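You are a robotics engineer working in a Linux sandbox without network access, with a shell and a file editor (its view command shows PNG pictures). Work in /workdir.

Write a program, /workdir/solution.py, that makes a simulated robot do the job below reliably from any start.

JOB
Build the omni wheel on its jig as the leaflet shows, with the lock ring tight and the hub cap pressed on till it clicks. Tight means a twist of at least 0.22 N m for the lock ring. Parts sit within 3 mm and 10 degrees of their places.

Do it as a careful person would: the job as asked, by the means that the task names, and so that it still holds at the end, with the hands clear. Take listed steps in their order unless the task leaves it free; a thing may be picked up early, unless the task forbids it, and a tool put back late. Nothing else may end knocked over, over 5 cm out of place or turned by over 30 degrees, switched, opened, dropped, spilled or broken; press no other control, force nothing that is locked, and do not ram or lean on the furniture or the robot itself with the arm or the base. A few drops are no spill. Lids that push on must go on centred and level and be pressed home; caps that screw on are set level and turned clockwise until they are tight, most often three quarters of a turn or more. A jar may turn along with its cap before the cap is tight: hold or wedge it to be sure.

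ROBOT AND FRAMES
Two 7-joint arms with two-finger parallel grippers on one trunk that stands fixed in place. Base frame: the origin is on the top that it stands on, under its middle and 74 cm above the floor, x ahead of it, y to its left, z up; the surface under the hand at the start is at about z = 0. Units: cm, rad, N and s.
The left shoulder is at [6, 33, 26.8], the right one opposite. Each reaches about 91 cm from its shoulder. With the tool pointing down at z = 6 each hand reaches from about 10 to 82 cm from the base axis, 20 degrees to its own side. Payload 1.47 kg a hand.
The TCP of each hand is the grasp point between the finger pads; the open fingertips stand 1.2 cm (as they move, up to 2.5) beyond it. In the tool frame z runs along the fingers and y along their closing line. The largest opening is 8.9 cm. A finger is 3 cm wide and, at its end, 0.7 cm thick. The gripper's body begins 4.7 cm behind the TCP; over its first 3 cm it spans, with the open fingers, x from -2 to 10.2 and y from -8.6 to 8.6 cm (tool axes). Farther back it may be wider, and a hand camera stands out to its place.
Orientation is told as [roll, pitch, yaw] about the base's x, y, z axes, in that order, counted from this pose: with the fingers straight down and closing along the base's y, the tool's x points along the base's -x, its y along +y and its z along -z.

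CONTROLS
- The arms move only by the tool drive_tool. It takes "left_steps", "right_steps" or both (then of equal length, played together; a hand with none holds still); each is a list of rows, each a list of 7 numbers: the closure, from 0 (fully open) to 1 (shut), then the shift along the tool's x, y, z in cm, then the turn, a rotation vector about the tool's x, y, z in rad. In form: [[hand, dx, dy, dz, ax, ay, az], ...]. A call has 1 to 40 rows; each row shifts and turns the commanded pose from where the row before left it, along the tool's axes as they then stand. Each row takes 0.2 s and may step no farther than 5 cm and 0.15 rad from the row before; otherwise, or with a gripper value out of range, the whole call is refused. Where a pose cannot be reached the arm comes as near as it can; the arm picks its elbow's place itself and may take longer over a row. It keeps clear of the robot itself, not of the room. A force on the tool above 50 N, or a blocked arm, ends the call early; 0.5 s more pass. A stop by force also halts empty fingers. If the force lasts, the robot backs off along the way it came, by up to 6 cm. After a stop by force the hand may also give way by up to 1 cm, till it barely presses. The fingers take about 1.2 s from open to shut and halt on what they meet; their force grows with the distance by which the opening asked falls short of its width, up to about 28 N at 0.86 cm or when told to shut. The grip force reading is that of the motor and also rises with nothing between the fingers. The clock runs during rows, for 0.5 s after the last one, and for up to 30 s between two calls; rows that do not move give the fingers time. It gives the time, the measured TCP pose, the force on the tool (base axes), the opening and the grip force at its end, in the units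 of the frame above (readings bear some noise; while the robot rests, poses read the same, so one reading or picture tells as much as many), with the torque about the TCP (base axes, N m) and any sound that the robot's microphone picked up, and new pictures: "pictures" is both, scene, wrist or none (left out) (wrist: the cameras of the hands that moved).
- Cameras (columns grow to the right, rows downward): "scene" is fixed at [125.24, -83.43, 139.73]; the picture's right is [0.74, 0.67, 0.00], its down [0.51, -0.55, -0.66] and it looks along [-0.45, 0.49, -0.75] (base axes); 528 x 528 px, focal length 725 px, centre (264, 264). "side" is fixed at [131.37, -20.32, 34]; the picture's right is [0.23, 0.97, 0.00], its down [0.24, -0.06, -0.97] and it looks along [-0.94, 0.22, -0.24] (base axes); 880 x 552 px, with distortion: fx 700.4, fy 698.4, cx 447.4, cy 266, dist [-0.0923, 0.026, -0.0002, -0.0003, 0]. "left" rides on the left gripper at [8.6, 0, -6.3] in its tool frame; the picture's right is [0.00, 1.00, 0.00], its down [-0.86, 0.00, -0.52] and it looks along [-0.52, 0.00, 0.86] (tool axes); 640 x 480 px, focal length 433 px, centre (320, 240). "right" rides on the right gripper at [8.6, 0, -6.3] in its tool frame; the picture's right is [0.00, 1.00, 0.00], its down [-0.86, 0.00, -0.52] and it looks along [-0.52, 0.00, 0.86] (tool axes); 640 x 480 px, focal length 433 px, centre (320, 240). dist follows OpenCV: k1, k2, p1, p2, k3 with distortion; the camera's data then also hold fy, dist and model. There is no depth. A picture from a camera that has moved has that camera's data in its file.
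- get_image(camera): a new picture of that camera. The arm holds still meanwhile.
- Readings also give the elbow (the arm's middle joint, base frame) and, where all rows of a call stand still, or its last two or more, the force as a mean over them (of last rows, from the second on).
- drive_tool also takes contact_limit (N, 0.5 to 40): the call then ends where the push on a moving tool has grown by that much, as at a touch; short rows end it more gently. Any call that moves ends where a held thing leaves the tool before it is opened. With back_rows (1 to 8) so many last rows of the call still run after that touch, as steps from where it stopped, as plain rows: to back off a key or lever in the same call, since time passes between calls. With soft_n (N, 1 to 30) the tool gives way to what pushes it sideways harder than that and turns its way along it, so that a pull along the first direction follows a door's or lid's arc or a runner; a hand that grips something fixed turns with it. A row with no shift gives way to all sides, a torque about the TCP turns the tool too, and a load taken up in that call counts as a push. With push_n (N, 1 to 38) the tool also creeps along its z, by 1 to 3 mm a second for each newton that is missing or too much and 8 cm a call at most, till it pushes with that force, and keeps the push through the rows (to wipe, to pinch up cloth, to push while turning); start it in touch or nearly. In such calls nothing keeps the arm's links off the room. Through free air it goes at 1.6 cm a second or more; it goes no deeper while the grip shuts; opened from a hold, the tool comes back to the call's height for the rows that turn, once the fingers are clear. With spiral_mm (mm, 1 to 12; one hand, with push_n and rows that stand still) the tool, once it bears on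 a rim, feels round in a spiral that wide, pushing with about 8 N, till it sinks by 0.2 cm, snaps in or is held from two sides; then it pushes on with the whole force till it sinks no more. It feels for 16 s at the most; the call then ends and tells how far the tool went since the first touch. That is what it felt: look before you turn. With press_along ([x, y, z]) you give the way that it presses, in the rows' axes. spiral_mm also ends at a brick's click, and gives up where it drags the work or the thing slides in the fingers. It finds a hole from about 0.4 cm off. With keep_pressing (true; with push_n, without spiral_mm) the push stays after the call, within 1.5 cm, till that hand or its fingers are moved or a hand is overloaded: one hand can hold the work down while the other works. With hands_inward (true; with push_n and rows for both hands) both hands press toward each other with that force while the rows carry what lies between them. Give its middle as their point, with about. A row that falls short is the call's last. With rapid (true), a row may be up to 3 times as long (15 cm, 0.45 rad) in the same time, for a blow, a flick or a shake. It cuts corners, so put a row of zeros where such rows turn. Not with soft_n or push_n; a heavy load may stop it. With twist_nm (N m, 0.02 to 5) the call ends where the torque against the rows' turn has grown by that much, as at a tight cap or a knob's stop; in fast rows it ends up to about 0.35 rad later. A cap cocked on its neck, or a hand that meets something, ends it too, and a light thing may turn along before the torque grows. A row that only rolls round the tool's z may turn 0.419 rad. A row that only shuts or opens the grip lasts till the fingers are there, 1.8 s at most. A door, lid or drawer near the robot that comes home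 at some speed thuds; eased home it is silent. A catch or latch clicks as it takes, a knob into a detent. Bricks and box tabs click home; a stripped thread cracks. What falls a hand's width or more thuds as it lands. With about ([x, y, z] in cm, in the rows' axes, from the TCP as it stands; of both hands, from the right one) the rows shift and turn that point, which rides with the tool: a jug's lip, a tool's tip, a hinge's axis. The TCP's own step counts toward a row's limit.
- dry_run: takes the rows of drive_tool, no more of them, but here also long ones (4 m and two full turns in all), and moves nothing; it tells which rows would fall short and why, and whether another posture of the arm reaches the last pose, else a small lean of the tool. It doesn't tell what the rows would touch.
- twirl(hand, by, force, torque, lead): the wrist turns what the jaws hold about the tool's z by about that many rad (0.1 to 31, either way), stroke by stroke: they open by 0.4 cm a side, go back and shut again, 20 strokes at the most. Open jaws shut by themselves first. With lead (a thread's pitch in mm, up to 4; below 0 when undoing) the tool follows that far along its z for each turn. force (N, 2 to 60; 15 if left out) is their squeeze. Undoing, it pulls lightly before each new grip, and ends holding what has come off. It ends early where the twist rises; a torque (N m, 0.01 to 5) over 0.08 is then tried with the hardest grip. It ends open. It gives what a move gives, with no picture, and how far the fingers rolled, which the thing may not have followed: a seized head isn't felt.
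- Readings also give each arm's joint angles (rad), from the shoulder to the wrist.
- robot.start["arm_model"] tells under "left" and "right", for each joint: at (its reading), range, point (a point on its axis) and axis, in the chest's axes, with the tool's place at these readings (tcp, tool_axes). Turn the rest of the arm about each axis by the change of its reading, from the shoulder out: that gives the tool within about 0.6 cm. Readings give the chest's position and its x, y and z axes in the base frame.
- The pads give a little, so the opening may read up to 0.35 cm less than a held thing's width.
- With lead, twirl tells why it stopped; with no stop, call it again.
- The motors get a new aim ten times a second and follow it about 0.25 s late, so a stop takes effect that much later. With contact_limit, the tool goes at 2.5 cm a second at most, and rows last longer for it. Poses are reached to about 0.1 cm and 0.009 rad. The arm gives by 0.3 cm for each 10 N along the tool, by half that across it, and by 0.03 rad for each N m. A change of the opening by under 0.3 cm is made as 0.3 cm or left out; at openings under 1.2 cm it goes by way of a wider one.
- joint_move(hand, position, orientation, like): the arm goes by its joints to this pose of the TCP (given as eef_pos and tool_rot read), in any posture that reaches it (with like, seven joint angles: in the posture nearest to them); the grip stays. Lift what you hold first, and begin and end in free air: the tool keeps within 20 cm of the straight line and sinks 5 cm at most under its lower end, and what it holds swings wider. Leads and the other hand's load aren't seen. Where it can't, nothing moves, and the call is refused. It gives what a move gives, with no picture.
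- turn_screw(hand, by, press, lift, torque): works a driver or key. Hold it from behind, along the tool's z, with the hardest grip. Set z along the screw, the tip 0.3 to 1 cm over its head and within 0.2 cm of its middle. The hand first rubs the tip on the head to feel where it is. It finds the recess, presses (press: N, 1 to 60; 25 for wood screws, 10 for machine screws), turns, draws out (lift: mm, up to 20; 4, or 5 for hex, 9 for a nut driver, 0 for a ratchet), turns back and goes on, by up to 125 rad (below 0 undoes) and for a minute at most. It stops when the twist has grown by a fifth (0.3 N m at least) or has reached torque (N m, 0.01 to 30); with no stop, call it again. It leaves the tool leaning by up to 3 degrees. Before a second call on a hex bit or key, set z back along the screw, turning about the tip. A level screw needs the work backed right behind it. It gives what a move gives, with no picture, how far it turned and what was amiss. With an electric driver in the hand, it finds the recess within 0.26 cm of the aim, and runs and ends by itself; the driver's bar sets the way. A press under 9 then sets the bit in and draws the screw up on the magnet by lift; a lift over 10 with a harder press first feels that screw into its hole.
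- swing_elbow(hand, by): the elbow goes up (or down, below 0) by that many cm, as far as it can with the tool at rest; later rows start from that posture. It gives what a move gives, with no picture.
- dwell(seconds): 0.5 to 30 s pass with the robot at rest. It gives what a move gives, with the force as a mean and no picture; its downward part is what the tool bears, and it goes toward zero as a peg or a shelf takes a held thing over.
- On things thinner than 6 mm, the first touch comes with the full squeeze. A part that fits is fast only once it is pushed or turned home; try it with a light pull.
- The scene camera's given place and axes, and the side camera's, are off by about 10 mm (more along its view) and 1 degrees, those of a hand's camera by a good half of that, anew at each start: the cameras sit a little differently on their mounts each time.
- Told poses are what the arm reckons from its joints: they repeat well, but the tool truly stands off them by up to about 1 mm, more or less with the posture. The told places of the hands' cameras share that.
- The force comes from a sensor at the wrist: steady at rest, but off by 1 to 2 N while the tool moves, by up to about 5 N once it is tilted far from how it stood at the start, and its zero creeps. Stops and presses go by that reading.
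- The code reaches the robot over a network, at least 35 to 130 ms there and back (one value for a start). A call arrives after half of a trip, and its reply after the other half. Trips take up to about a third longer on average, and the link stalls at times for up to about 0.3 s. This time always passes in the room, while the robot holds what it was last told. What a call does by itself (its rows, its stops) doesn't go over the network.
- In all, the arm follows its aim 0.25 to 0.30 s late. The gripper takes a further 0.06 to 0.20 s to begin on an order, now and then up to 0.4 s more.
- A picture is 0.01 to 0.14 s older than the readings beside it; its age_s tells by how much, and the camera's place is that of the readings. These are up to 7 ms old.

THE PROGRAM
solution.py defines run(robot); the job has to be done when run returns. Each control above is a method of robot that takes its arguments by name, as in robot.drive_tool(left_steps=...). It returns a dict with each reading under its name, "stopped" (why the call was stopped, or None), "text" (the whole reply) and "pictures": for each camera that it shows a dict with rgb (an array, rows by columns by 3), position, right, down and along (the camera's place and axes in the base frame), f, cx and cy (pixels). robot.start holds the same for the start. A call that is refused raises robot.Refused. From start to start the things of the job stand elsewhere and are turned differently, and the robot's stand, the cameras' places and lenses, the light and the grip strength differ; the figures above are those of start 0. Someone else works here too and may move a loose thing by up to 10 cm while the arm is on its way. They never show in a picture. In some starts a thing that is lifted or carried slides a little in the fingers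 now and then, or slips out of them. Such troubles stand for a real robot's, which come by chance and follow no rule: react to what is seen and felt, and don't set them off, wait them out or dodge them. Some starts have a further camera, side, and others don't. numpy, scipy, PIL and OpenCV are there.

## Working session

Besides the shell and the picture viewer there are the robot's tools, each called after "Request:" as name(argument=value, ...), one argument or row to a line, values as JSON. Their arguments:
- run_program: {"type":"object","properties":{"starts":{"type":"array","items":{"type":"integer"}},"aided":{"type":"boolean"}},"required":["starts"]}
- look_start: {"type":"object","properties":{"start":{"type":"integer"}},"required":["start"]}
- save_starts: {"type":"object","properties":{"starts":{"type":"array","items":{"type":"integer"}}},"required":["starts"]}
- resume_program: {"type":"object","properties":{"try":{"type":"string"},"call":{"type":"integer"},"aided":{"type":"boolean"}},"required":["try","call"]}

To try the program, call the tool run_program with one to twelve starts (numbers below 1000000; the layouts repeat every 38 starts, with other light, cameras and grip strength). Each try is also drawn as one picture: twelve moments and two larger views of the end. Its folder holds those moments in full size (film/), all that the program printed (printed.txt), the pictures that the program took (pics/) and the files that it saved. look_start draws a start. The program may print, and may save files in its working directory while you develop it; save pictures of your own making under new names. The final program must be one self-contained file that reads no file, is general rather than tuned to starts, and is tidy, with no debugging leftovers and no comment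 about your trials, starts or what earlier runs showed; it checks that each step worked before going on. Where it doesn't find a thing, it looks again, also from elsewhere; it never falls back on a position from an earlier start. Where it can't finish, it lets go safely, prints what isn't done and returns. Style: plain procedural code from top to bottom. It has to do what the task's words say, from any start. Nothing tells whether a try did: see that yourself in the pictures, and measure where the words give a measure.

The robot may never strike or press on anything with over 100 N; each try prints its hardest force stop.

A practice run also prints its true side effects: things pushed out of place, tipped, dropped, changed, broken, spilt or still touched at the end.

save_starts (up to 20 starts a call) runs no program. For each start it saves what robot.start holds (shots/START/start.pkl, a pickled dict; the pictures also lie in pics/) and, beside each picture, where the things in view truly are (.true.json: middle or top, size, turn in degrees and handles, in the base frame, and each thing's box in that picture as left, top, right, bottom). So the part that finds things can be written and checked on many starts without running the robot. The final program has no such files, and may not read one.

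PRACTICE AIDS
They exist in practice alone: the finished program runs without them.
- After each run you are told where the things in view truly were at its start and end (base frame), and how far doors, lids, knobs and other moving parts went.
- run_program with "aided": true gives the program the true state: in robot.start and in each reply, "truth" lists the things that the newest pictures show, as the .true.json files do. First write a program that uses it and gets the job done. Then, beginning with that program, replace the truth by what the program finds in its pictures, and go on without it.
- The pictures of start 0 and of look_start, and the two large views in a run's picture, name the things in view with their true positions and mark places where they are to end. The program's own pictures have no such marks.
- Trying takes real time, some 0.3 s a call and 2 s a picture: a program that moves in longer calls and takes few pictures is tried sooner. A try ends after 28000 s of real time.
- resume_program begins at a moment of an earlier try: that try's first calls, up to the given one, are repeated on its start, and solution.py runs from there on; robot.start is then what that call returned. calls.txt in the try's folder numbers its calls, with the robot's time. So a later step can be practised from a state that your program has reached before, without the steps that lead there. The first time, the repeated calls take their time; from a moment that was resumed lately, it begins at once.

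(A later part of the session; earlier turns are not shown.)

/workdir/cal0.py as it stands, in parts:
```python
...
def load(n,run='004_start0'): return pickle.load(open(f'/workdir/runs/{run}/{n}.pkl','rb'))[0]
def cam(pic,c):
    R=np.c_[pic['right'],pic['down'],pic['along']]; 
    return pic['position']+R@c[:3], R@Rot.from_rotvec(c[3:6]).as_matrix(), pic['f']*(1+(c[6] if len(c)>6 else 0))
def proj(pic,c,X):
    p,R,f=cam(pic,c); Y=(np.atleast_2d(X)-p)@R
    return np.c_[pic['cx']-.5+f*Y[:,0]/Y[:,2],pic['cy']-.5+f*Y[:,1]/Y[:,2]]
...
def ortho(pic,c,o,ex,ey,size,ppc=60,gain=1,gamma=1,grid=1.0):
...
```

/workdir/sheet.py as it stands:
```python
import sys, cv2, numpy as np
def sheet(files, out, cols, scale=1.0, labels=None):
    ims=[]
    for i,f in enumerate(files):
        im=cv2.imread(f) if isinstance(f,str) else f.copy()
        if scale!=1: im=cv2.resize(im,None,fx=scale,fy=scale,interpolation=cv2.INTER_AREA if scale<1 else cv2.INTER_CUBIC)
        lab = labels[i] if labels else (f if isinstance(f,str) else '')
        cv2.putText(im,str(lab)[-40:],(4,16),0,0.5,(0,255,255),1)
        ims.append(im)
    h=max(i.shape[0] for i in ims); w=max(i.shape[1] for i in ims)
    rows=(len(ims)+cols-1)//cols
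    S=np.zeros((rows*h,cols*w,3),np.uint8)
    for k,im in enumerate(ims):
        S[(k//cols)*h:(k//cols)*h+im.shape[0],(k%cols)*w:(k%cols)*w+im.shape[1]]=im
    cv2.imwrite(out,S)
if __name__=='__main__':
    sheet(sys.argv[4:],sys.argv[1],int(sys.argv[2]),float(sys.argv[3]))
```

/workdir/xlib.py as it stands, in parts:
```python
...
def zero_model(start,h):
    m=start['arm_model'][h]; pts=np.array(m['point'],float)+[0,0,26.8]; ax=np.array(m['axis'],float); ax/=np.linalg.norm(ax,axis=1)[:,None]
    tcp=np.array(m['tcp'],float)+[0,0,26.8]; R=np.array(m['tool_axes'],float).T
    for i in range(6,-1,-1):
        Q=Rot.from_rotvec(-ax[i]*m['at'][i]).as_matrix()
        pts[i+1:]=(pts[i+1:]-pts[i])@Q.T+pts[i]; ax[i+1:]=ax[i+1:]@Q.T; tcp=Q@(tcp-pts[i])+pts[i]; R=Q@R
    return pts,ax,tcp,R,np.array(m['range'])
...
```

View /tmp/a.png

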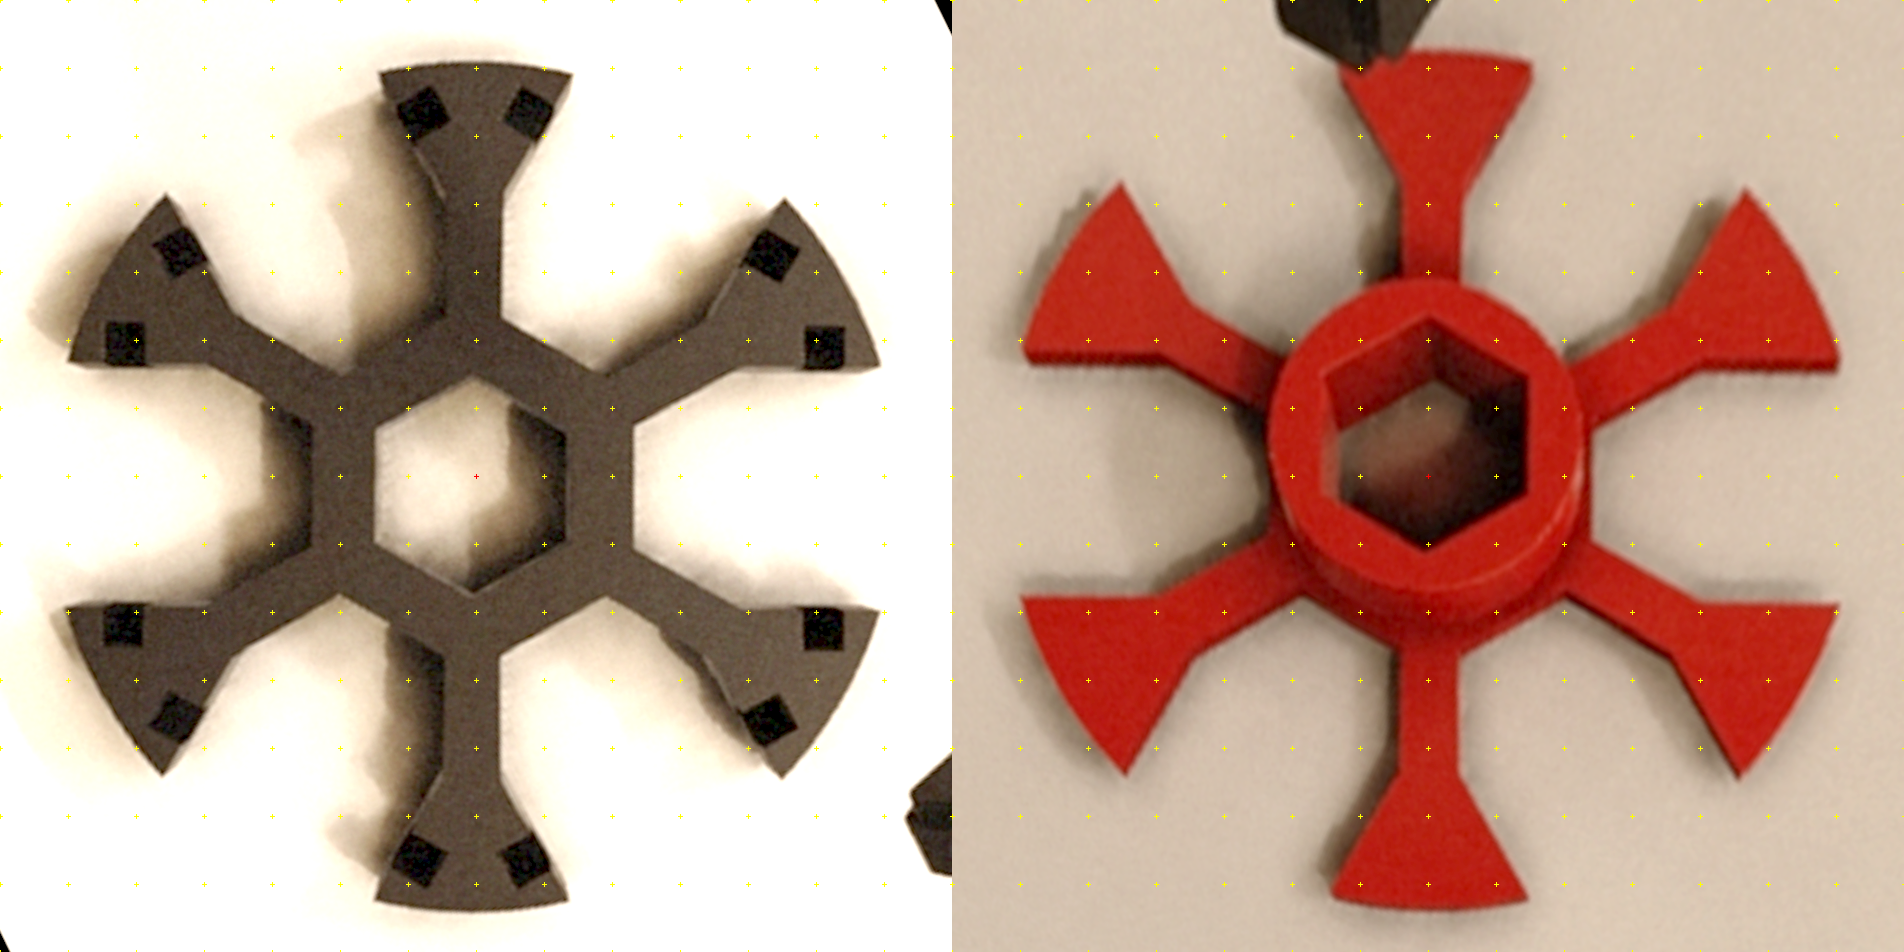

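```bash
cd /workdir; python3 - <<'E'
from cal0 import *
from sheet import sheet
c=np.load('c0.npy')
def side(n,o,size=(7,7),ppc=90,gain=1.4,gamma=.8):
    pic=load(n); p,R,f=cam(pic,c); d=np.array(o)-p; d[2]=0; d/=np.linalg.norm(d)
    print(n,'elev',np.degrees(np.arctan2(p[2]-o[2],np.linalg.norm((np.array(o)-p)[:2]))))
    return ortho(pic,c,o,[d[1],-d[0],0],[0,0,1],size,ppc,gain,gamma,.5)
def ax(d): a=np.radians(d); return [np.cos(a),np.sin(a),0],[-np.sin(a),np.cos(a),0]
ims=[side('hub2',[41.3,-13.4,3]),side('jig7',[49.99,6.45,3]),ortho(load('jig5'),c,[49.99,6.45,3.5],*ax(0),(7,7),90,1.4,.8,.5),
ortho(load('hub3'),c,[41.3,-13.4,3.3],*ax(65),(7,7),90,1.6,1,.5),ortho(load('board1'),c,[66.2,2.9,2.4],*ax(3),(7,7),90,1.6,.8,.5),side('groove2',[24-5.2*np.cos(np.radians(33)),-11.8-5.2*np.sin(np.radians(33)),1],gain=1.8,gamma=.6)]
sheet(ims,'/tmp/a.png',3)
E
```

```text
hub2 elev 18.98165307493465
jig7 elev 30.156177966233574
groove2 elev 41.01441809389492
```

View /tmp/a.png

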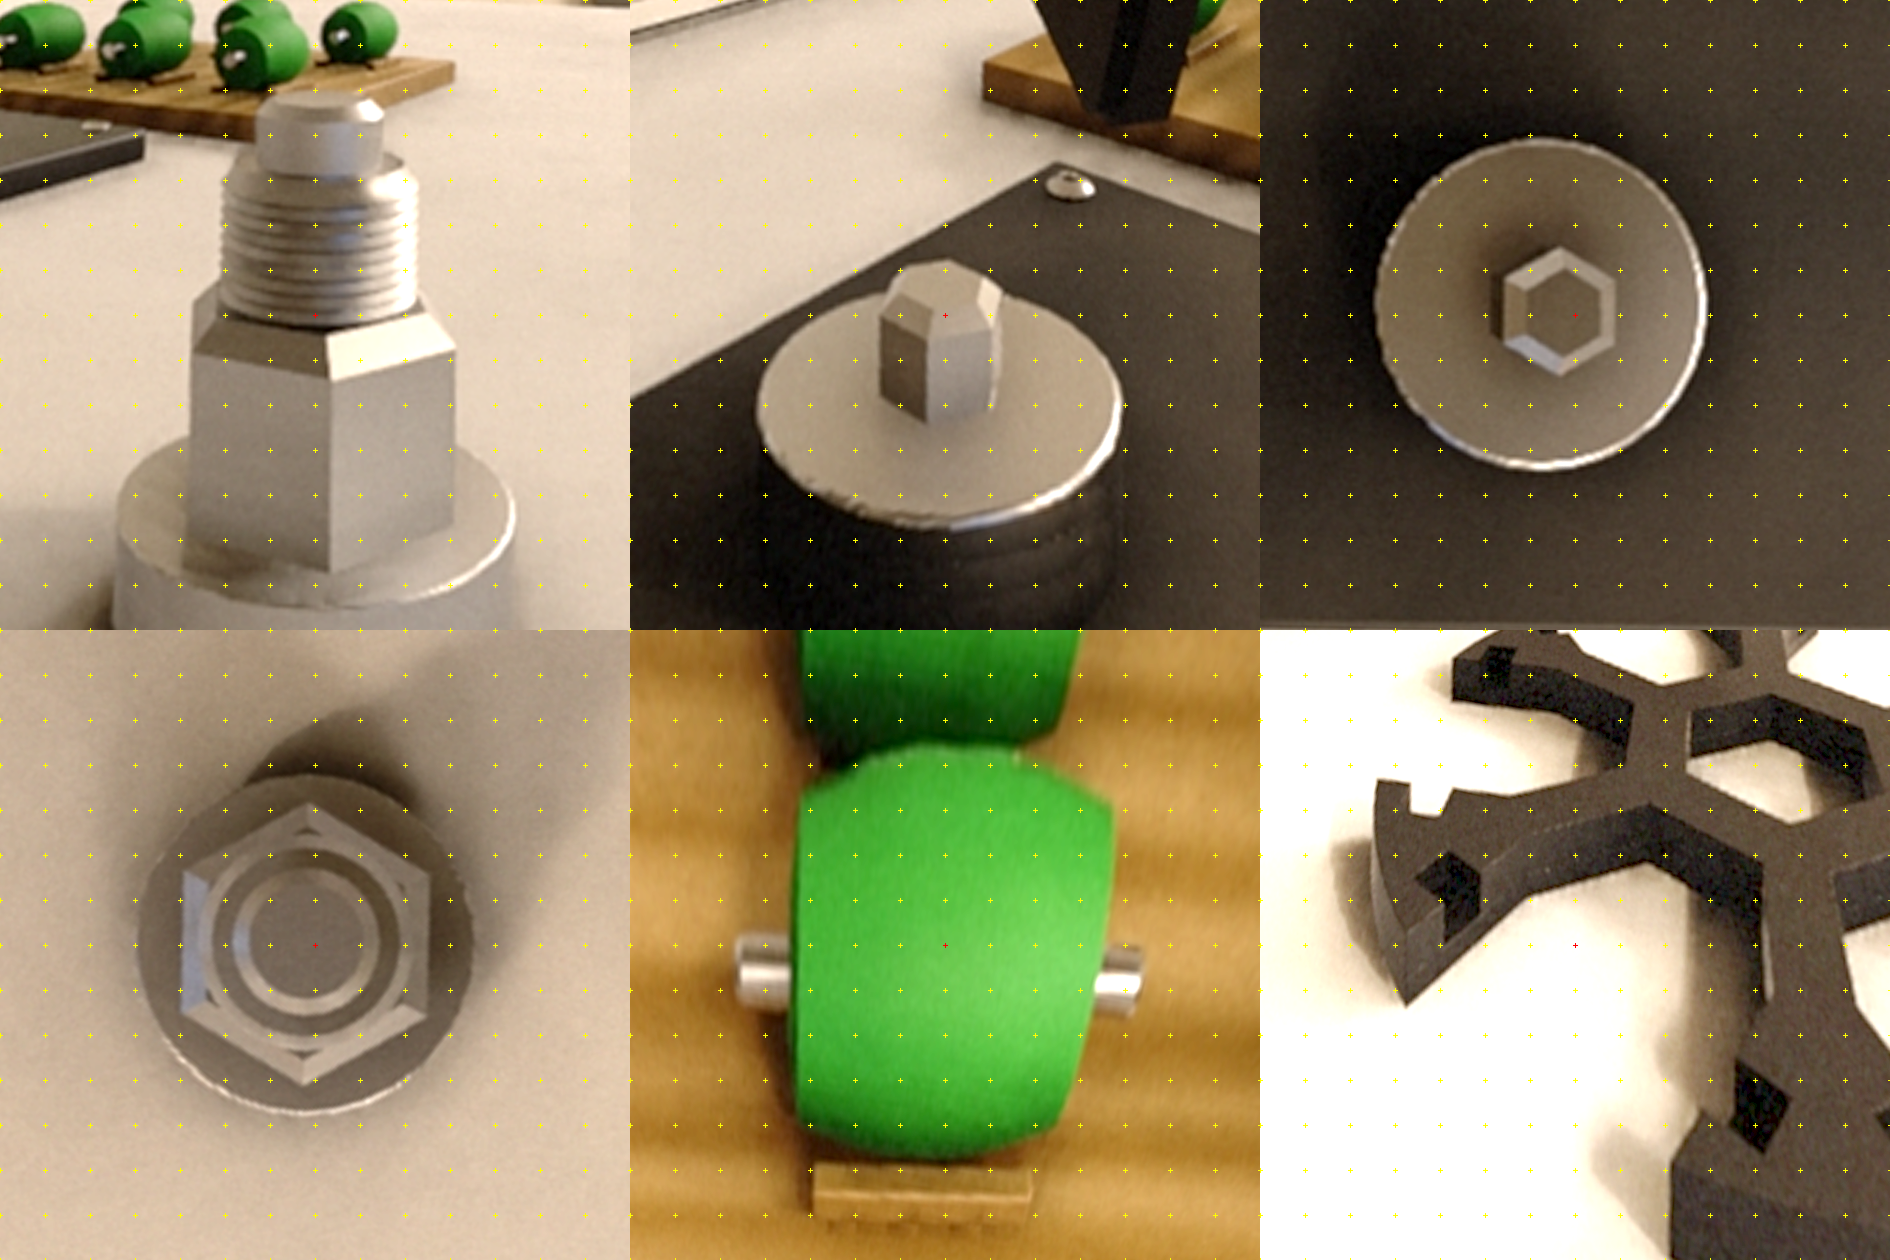

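```bash
cd /workdir; cat > ov.py <<'E'
exec(open('/workdir/xlib.py').read())
from sheet import sheet
def prj(pic,X):
    R=np.c_[pic['right'],pic['down'],pic['along']]; Y=(np.atleast_2d(X)-pic['position'])@R
    x=Y[:,:2]/Y[:,2:]
    if 'dist' in pic:
        r2=(x**2).sum(1,keepdims=True); x=x*(1+pic['dist'][0]*r2+pic['dist'][1]*r2*r2)
    return x*pic['f']+[pic['cx'],pic['cy']],Y[:,2]
def frames(M,q):
    pts,ax,tcp,R,_=M; Q=np.eye(3); t=np.zeros(3); F=[(Q,t)]
    for i in range(7):
        Ri=Rot.from_rotvec(ax[i]*q[i]).as_matrix(); t=t+Q@(pts[i]-Ri@pts[i]); Q=Q@Ri; F.append((Q,t))
    return F
def draw(st,c,CAPS,MAST,sc=1.8):
    pic=st['pictures'][c]; im=cv2.resize(pic['rgb'][:,:,::-1],None,fx=sc,fy=sc,interpolation=cv2.INTER_CUBIC)
    def cap(a,b,r,col):
        m=np.zeros(im.shape[:2],np.uint8)
        uv,d=prj(pic,np.linspace(a,b,12))
        if d.min()<10: return
        for u,dd in zip(uv,d): cv2.circle(m,tuple(int(x) for x in u*sc),int(r*pic['f']/dd*sc),1,-1)
        cv2.drawContours(im,cv2.findContours(m,cv2.RETR_EXTERNAL,cv2.CHAIN_APPROX_NONE)[0],-1,col,1)
    cols=[(0,0,255),(0,160,0),(255,0,0),(255,0,255),(0,200,255),(255,200,0),(0,0,255),(0,160,0)]
    for h in ('left','right'):
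        M=zero_model(st,h); F=frames(M,st[h+'_joint angles']); b=M[0][0]*[1,1,0]
        for l,a,e,r in CAPS:
            Q,t=F[l]; cap(Q@(b+a)+t,Q@(b+e)+t,r,cols[l])
    for a,e,r in MAST: cap(np.array(a,float),np.array(e,float),r,(0,255,255))
    return im
E
python3 - <<'E'
from ov import *
CAPS=[(0,[0,0,0],[0,0,15],4.8),(1,[0,0,15],[0,0,26.8],4.8),(1,[0,0,26.8],[0,6,26.8],4.8),(2,[0,7,26.8],[0,7,38],4.8),(2,[0,7,38],[0,0,41],4.8),(2,[0,0,41],[0,0,47],4.5),
(3,[0,0,47],[5.25,0,56.1],4.5),(3,[5.25,0,56.1],[5.25,-5,56.1],4.5),(4,[5.25,-7,56.1],[-2.5,-7,66],4.5),(4,[-2.5,-7,66],[-2.5,0,72],4.3),(5,[-2.5,0,72],[-2.5,0,80],4),(5,[-2.5,4,80],[-2.5,5,90.35],4),
(6,[-2.5,0,90.35],[-10.1,0,90.35],4.2),(6,[-10.1,0,88],[-10.1,0,98],4.2)]
ims=[]
for s,c in [(9,'scene'),(22,'scene'),(29,'scene'),(28,'scene')]:
    st=pickle.load(open(f'shots/{s}/start.pkl','rb')); ims.append(draw(st,c,CAPS,[([0,0,0],[0,0,60],2)]))
sheet(ims,'/tmp/a.png',2)
E
```

```text
(no output)
```

View /tmp/a.png

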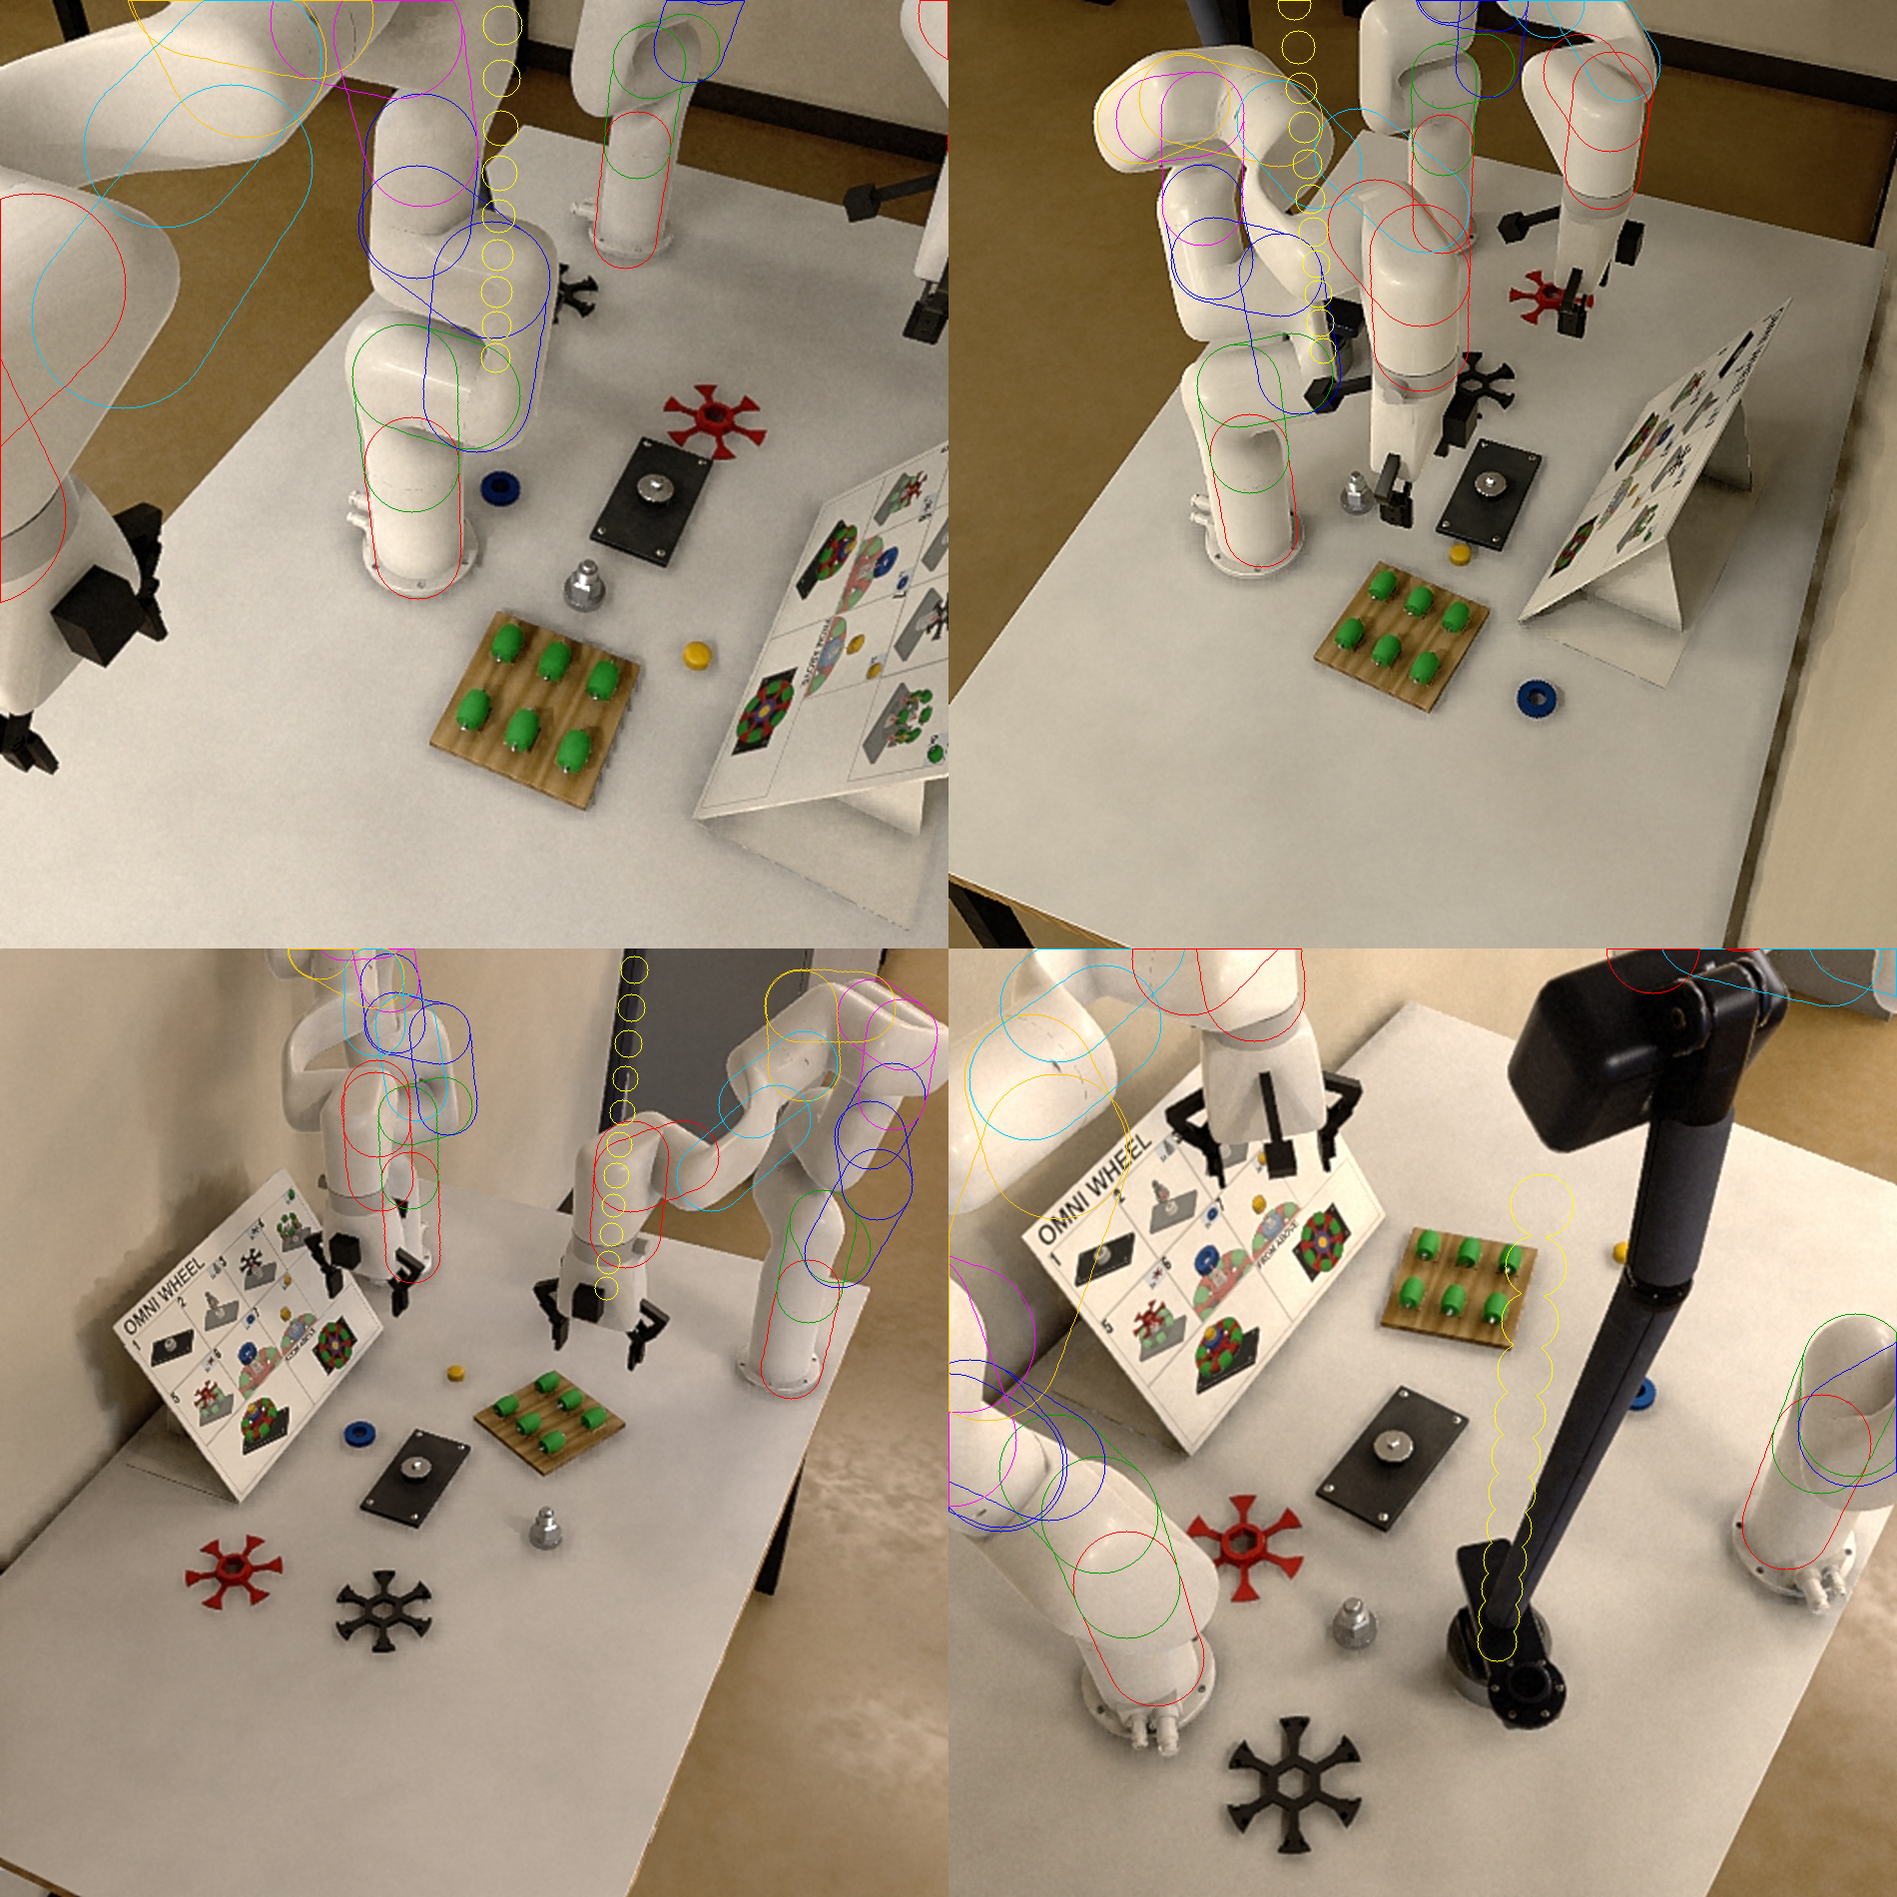

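```bash
cd /workdir; python3 - <<'E'
from ov import *
xs=np.arange(-25,25,.75); ys=np.arange(-20,20,.75); zs=np.arange(0,100,1.)
G=np.stack(np.meshgrid(xs,ys,zs,indexing='ij'),-1).reshape(-1,3)
n=np.zeros(len(G)); d=np.zeros(len(G))
for s in range(38):
    st=pickle.load(open(f'shots/{s}/start.pkl','rb'))
    for c in ('scene','side'):
        pic=st['pictures'][c]; uv,z=prj(pic,G); H,W=pic['rgb'].shape[:2]
        R=np.c_[pic['right'],pic['down'],pic['along']]; Y=(G-pic['position'])@R
        ok=(z>5)&(uv[:,0]>0)&(uv[:,0]<W-1)&(uv[:,1]>0)&(uv[:,1]<H-1)&(np.abs(Y[:,0]/Y[:,2])<1)&(np.abs(Y[:,1]/Y[:,2])<1)
        px=pic['rgb'][uv[ok,1].astype(int),uv[ok,0].astype(int)].astype(int)
        n[ok]+=1; d[ok]+=(px.max(1)<75)&(px[:,2]>px[:,0]-12)
f=(d/(n+2)).reshape(len(xs),len(ys),len(zs))
def show(a): 
    im=cv2.resize((a.T[::-1]*255).astype(np.uint8),None,fx=6,fy=8,interpolation=cv2.INTER_NEAREST); return cv2.cvtColor(im,cv2.COLOR_GRAY2BGR)
sheet([show(f.max(1)),show(f.max(0))],'/tmp/a.png',2)
for k in range(0,100,4):
    m=f[:,:,k]; t=m>=m.max()*.75
    i,j=np.nonzero(t); print(zs[k],round(m.max(),2),xs[i].min(),xs[i].max(),ys[j].min(),ys[j].max(), n.reshape(f.shape)[33,26,k])
import json
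ims=[]
for s in (0,1,3,4,8,13,18,22,25,29,30,36):
    st=pickle.load(open(f'shots/{s}/start.pkl','rb'))
    L=[x for c in ('scene','side') for x in json.load(open(f'shots/{s}/pics/000_{c}.true.json'))['things'] if 'leaflet' in x['name']][0]
    a=np.radians(L['yaw']); ex=np.array([np.cos(a),np.sin(a),0]); ey=np.array([-np.sin(a),np.cos(a),0])
    U,V=np.meshgrid(np.arange(-75,75,.33),np.arange(35,-75,-.33)); X=np.r_[L['centre'][:2],0]+U[...,None]*ex+V[...,None]*ey
    pic=st['pictures']['scene']; uv=prj(pic,X.reshape(-1,3))[0].reshape(*U.shape,2).astype(np.float32)
    im=cv2.remap(pic['rgb'][:,:,::-1].copy(),uv[...,0],uv[...,1],1)
    for v in (9.65,20): cv2.line(im,(0,int((35-v)/.33)),(999,int((35-v)/.33)),(0,0,255),1)
    ims.append(im)
sheet(ims,'/tmp/b.png',4,labels=[0,1,3,4,8,13,18,22,25,29,30,36])
E
```

```text
0.0 0.29 -3.25 5.0 -5.0 19.75 70.0
4.0 0.64 -4.0 2.75 -2.75 4.0 70.0
8.0 0.75 -6.25 4.25 -3.5 3.25 70.0
12.0 0.66 -9.25 2.0 -2.75 1.75 71.0
16.0 0.61 -3.25 -1.0 -2.0 1.0 70.0
20.0 0.53 -4.75 -1.0 -2.75 1.75 71.0
24.0 0.56 -5.5 -2.5 -2.0 1.75 71.0
28.0 0.59 -6.25 -4.0 -2.0 1.0 71.0
32.0 0.6 -7.0 -4.75 -2.0 1.0 70.0
36.0 0.62 -8.5 -5.5 -2.0 1.0 66.0
40.0 0.6 -9.25 -6.25 -2.75 1.75 63.0
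44.0 0.67 -10.0 -7.75 -2.0 1.0 53.0
48.0 0.67 -11.5 -9.25 -2.75 1.0 39.0
52.0 0.62 -12.25 -10.75 -2.0 1.75 31.0
56.0 0.63 -13.75 -10.75 -2.0 1.75 22.0
60.0 0.62 -14.5 -12.25 -2.0 1.0 17.0
64.0 0.71 -16.0 -13.0 -1.25 1.0 13.0
68.0 0.69 -16.75 -14.5 -1.25 1.0 11.0
72.0 0.71 -17.5 -15.25 -0.5 1.0 8.0
76.0 0.71 -17.5 -6.25 -2.0 2.5 5.0
80.0 0.67 -18.25 7.25 -5.0 4.75 2.0
84.0 0.6 -25.0 -2.5 -5.0 2.5 2.0
88.0 0.5 -25.0 -21.25 -5.0 3.25 2.0
92.0 0.33 -25.0 10.25 -9.5 19.75 1.0
96.0 0.33 -4.75 6.5 -4.25 7.75 1.0
```

View /tmp/a.png

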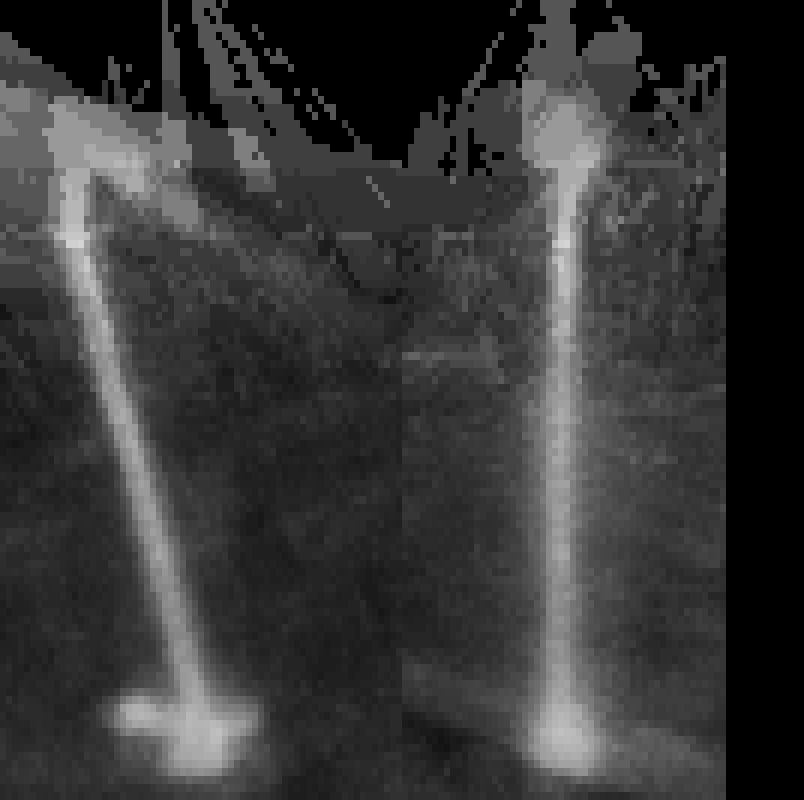

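View /tmp/b.png

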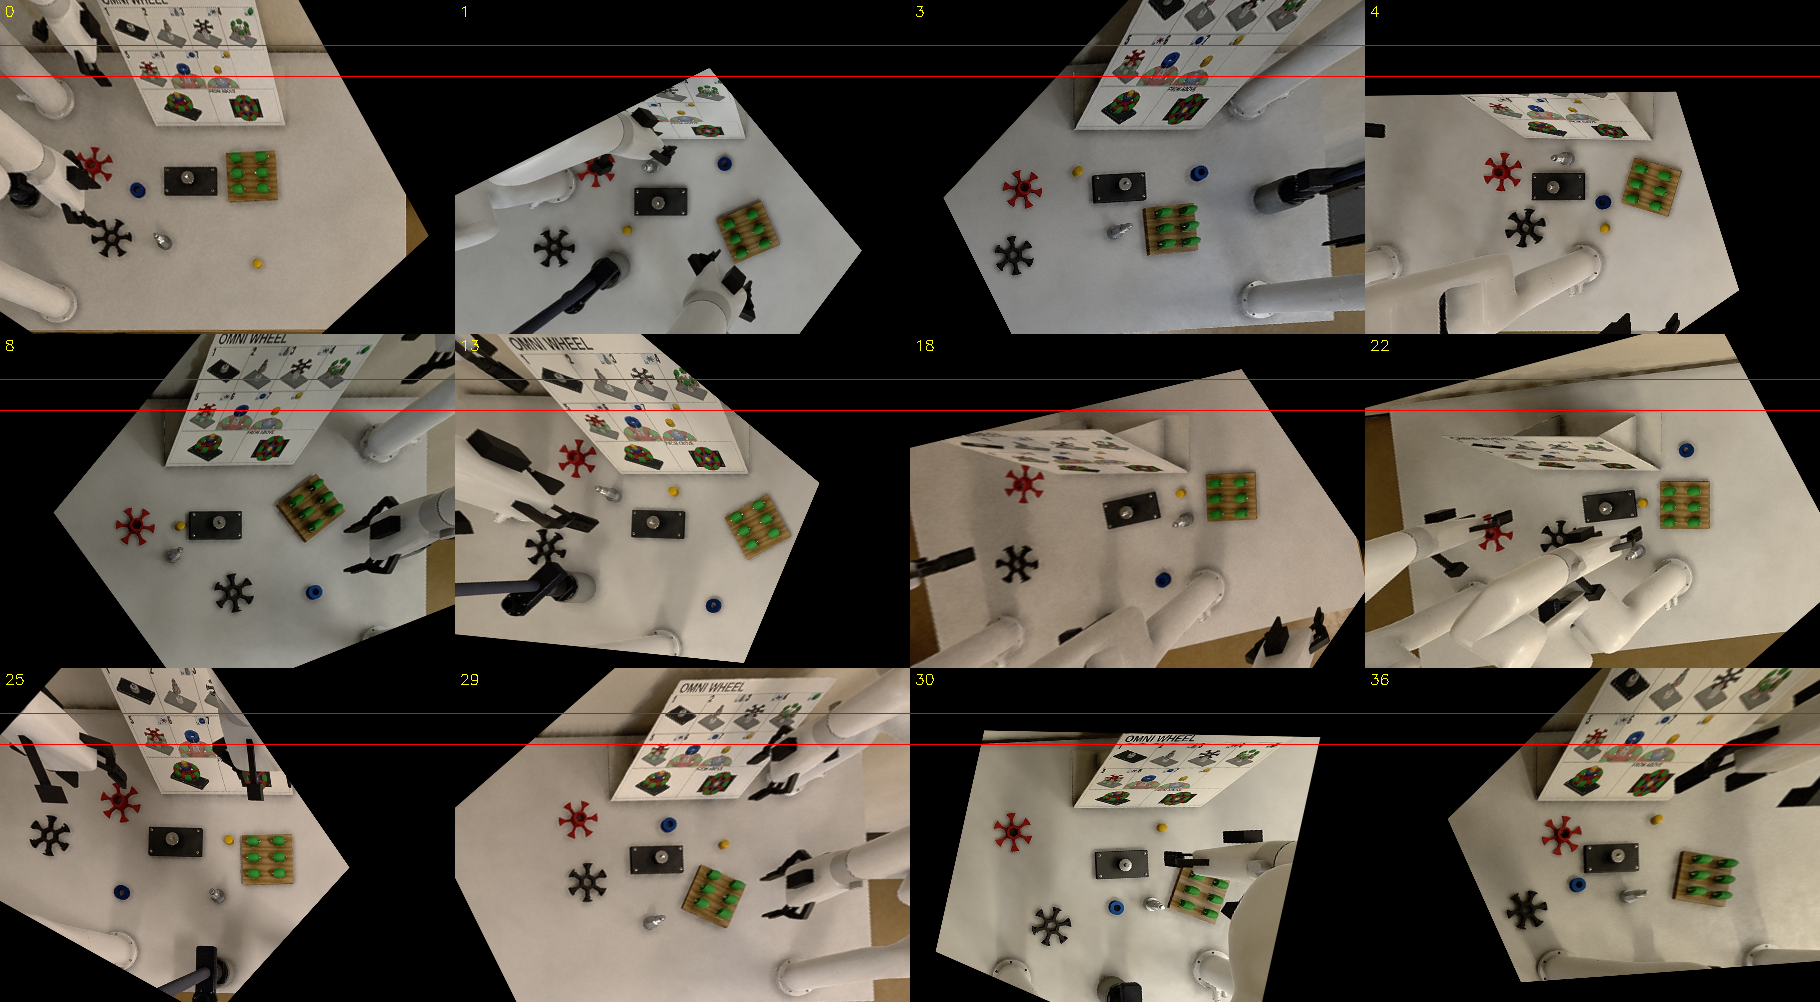

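```bash
cd /workdir
mkdir -p src; cat > src/a_head.py <<'E'
"""Builds the omni wheel on its jig: hub, grooved plate, six rollers, cover plate, lock ring, hub cap.

Lengths are in cm and angles in rad. A pose is a 4 x 4 matrix in the base frame.
"""
import cv2
import numpy as np
from scipy.optimize import least_squares
from scipy.spatial.transform import Rotation

HANDS = ("left", "right")
SIXTH = np.pi / 3


class Trouble(Exception):
    """A step did not work out."""


# ---------------------------------------------------------------- poses

def spin(axis, angle):
    """Rotation matrices about x, y or z (axis 0, 1, 2) for one angle or an array of them."""
    angle = np.asarray(angle, float)
    i, j = (axis + 1) % 3, (axis + 2) % 3
    m = np.zeros(angle.shape + (3, 3))
    m[..., axis, axis] = 1
    m[..., i, i] = m[..., j, j] = np.cos(angle)
    m[..., j, i] = np.sin(angle)
    m[..., i, j] = -np.sin(angle)
    return m


def frame(position=(0, 0, 0), rotation=np.eye(3)):
    pose = np.eye(4)
    pose[:3, :3], pose[:3, 3] = rotation, position
    return pose


def shift(x=0.0, y=0.0, z=0.0, yaw=0.0):
    return frame((x, y, z), spin(2, yaw))


def nudge(six):
    return frame(six[:3], Rotation.from_rotvec(six[3:6]).as_matrix())


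def between(a, b):
    """Shift and rotation vector that lead from pose a to pose b, in the axes of a."""
    step = np.linalg.inv(a) @ b
    return np.r_[step[:3, 3], Rotation.from_matrix(step[:3, :3]).as_rotvec()]


def apply(pose, points):
    return np.asarray(points, float) @ pose[:3, :3].T + pose[:3, 3]


def heading(pose):
    return np.arctan2(pose[1, 0], pose[0, 0])


def wrap(angle, period=2 * np.pi):
    return (angle + period / 2) % period - period / 2


def apart(a, b):
    return np.linalg.norm(a[:2, 3] - b[:2, 3])


DOWN = frame(rotation=np.diag([-1.0, 1.0, -1.0]))


E
cat > src/b_shapes.py <<'E'
# ---------------------------------------------------------------- shapes, each a list of convex pieces from the top down

def turned(profile, sides=48, x=0.0, y=0.0):
    """Corner points of a round or hexagonal body; the profile lists (distance to the flats, height)."""
    a = (np.arange(sides) + 0.5) * 2 * np.pi / sides
    k = 1 / np.cos(np.pi / sides)
    return np.vstack([np.c_[x + k * r * np.cos(a), y + k * r * np.sin(a), np.full(sides, z)] for r, z in profile])


def slab(corners, low, high):
    return np.array([(x, y, z) for z in (low, high) for x, y in corners], float)


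def oblong(half_x, half_y, low, high):
    return slab([(-half_x, -half_y), (half_x, -half_y), (half_x, half_y), (-half_x, half_y)], low, high)


def spoked(height):
    """A plate with a hexagonal hole and six spokes; a roller's bay lies along x."""
    rim = [(6.3 * np.sin(a), 6.3 * np.cos(a)) for a in np.linspace(-0.233, 0.233, 5)]
    sector = [slab(rim + [(0.44, 4.36), (-0.44, 4.36)], 0, height),
              slab([(-0.44, 2.2), (0.44, 2.2), (0.44, 4.5), (-0.44, 4.5)], 0, height),
              slab([(1.41, -0.814), (2.39, -1.38), (2.39, 1.38), (1.41, 0.814)], 0, height)]
    return [piece @ spin(2, k * SIXTH) for k in range(6) for piece in sector]


JIG_PLATE, JIG_SEAT, JIG_POST = 0.8, 2.0, 3.3
JIG_HALF = (8.75, 4.75)
SCREWS = [(x, y) for x in (-7.45, 7.45) for y in (-3.45, 3.45)]
FLANGE, PLATE_THICK, COVER_THICK, COVER_HIGH, HUB_HIGH = 0.9, 0.9, 0.4, 1.4, 5.6
RING_HIGH, CAP_HIGH = 1.1, 1.5
ROLLER_R, ROLLER_ORBIT, ROLLER_AXIS, BOARD_TOP = 1.35, 5.2, 0.65, 1.0
BARREL = [(ROLLER_R - 0.105 * z * z, z) for z in np.linspace(-1.65, 1.65, 9)]

SHAPES = {
    "jig": [turned([(0.45, JIG_PLATE), (0.3, JIG_PLATE + 0.15)], 24, x, y) for x, y in SCREWS]
    + [turned([(2.0, JIG_SEAT)]), oblong(*JIG_HALF, 0, JIG_PLATE)],
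    "hub": [turned([(0.55, HUB_HIGH)]), turned([(0.7, 4.8), (0.7, 5.45), (0.55, HUB_HIGH)]),
            turned([(1.08, 3.5), (1.08, 4.6), (0.9, 4.8)]),
            turned([(1.35, 3.25), (1.1, 3.5)], 6), turned([(1.35, FLANGE), (1.35, 3.25)], 6),
            turned([(2.15, FLANGE)]), turned([(2.15, 0), (2.15, FLANGE)])],
    "grooved plate": spoked(PLATE_THICK),
    "cover plate": [piece for piece in spoked(COVER_THICK)] + [turned([(2.25, 0), (2.25, COVER_HIGH)])],
    "roller": [turned(BARREL, 32) @ spin(1, np.pi / 2)],
    "lock ring": [turned([(2.27, 0), (2.27, RING_HIGH)])],
    "hub cap": [turned([(1.4, 0), (1.4, 1.2), (1.3, 1.4), (1.1, CAP_HIGH)])],
}
COLOUR = {"jig": "black", "hub": "metal", "grooved plate": "black", "cover plate": "red", "roller": "green",
          "lock ring": "blue", "hub cap": "yellow"}
PERIOD = {"jig": np.pi, "hub": SIXTH, "grooved plate": SIXTH, "cover plate": SIXTH, "roller": np.pi,
          "lock ring": 0.0, "hub cap": 0.0}


def tip_reach(width):
    """How far the fingertips stand beyond the TCP at this opening."""
    return 1.2 + np.sqrt(5.5 ** 2 - (width / 2 - 0.89) ** 2) - 4.2


def finger_shapes(width):
    tip = tip_reach(width)
    side = [(-0.03, 0.03), (0.75, 0.03), (1.2, -2.0), (3.2, -6.0), (-0.03, -6.0)]
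    return [np.array([(x, s * (width / 2 + y), tip + z) for x in (-1.53, 1.53) for y, z in side]) for s in (-1, 1)]


E
python3 - <<'E'
# dimension fitting with a generic edge fitter
exec(open('src/a_head.py').read()+open('src/b_shapes.py').read())
import cal0
from sheet import sheet
c=np.load('c0.npy')
def show(n,kind,pose,sc=3,half=105):
    pic=cal0.load(n); im=cv2.resize(((pic['rgb'][:,:,::-1]/255.)**.7*290).clip(0,255).astype(np.uint8),None,fx=sc,fy=sc,interpolation=cv2.INTER_CUBIC)
    for p in SHAPES[kind]:
        uv=(cal0.proj(pic,c,apply(pose,p))+.5)*sc-.5
        cv2.polylines(im,[cv2.convexHull((uv*16).astype(np.int32))],True,(0,255,255),1,cv2.LINE_AA,4)
    u,v=(cal0.proj(pic,c,apply(pose,[[0,0,1.]]))[0]*sc).astype(int); h=half*sc
    return cv2.getRectSubPix(im,(2*h,2*h),(float(u),float(v)))
J=shift(49.99,6.45,0,-0.011); H=shift(41.3,-13.4,0,np.radians(65))
sheet([show('jig1','jig',J,2,157),show('jig4','jig',J,2,157),show('hub1','hub',H),show('ring1','lock ring',shift(32.8,3.6)),show('cap0','hub cap',shift(71.5,-20.3)),show('board0','roller',shift(66.2,2.9,2.36,np.radians(3)))],'/tmp/a.png',3)
E
```

```text
(no output)
```

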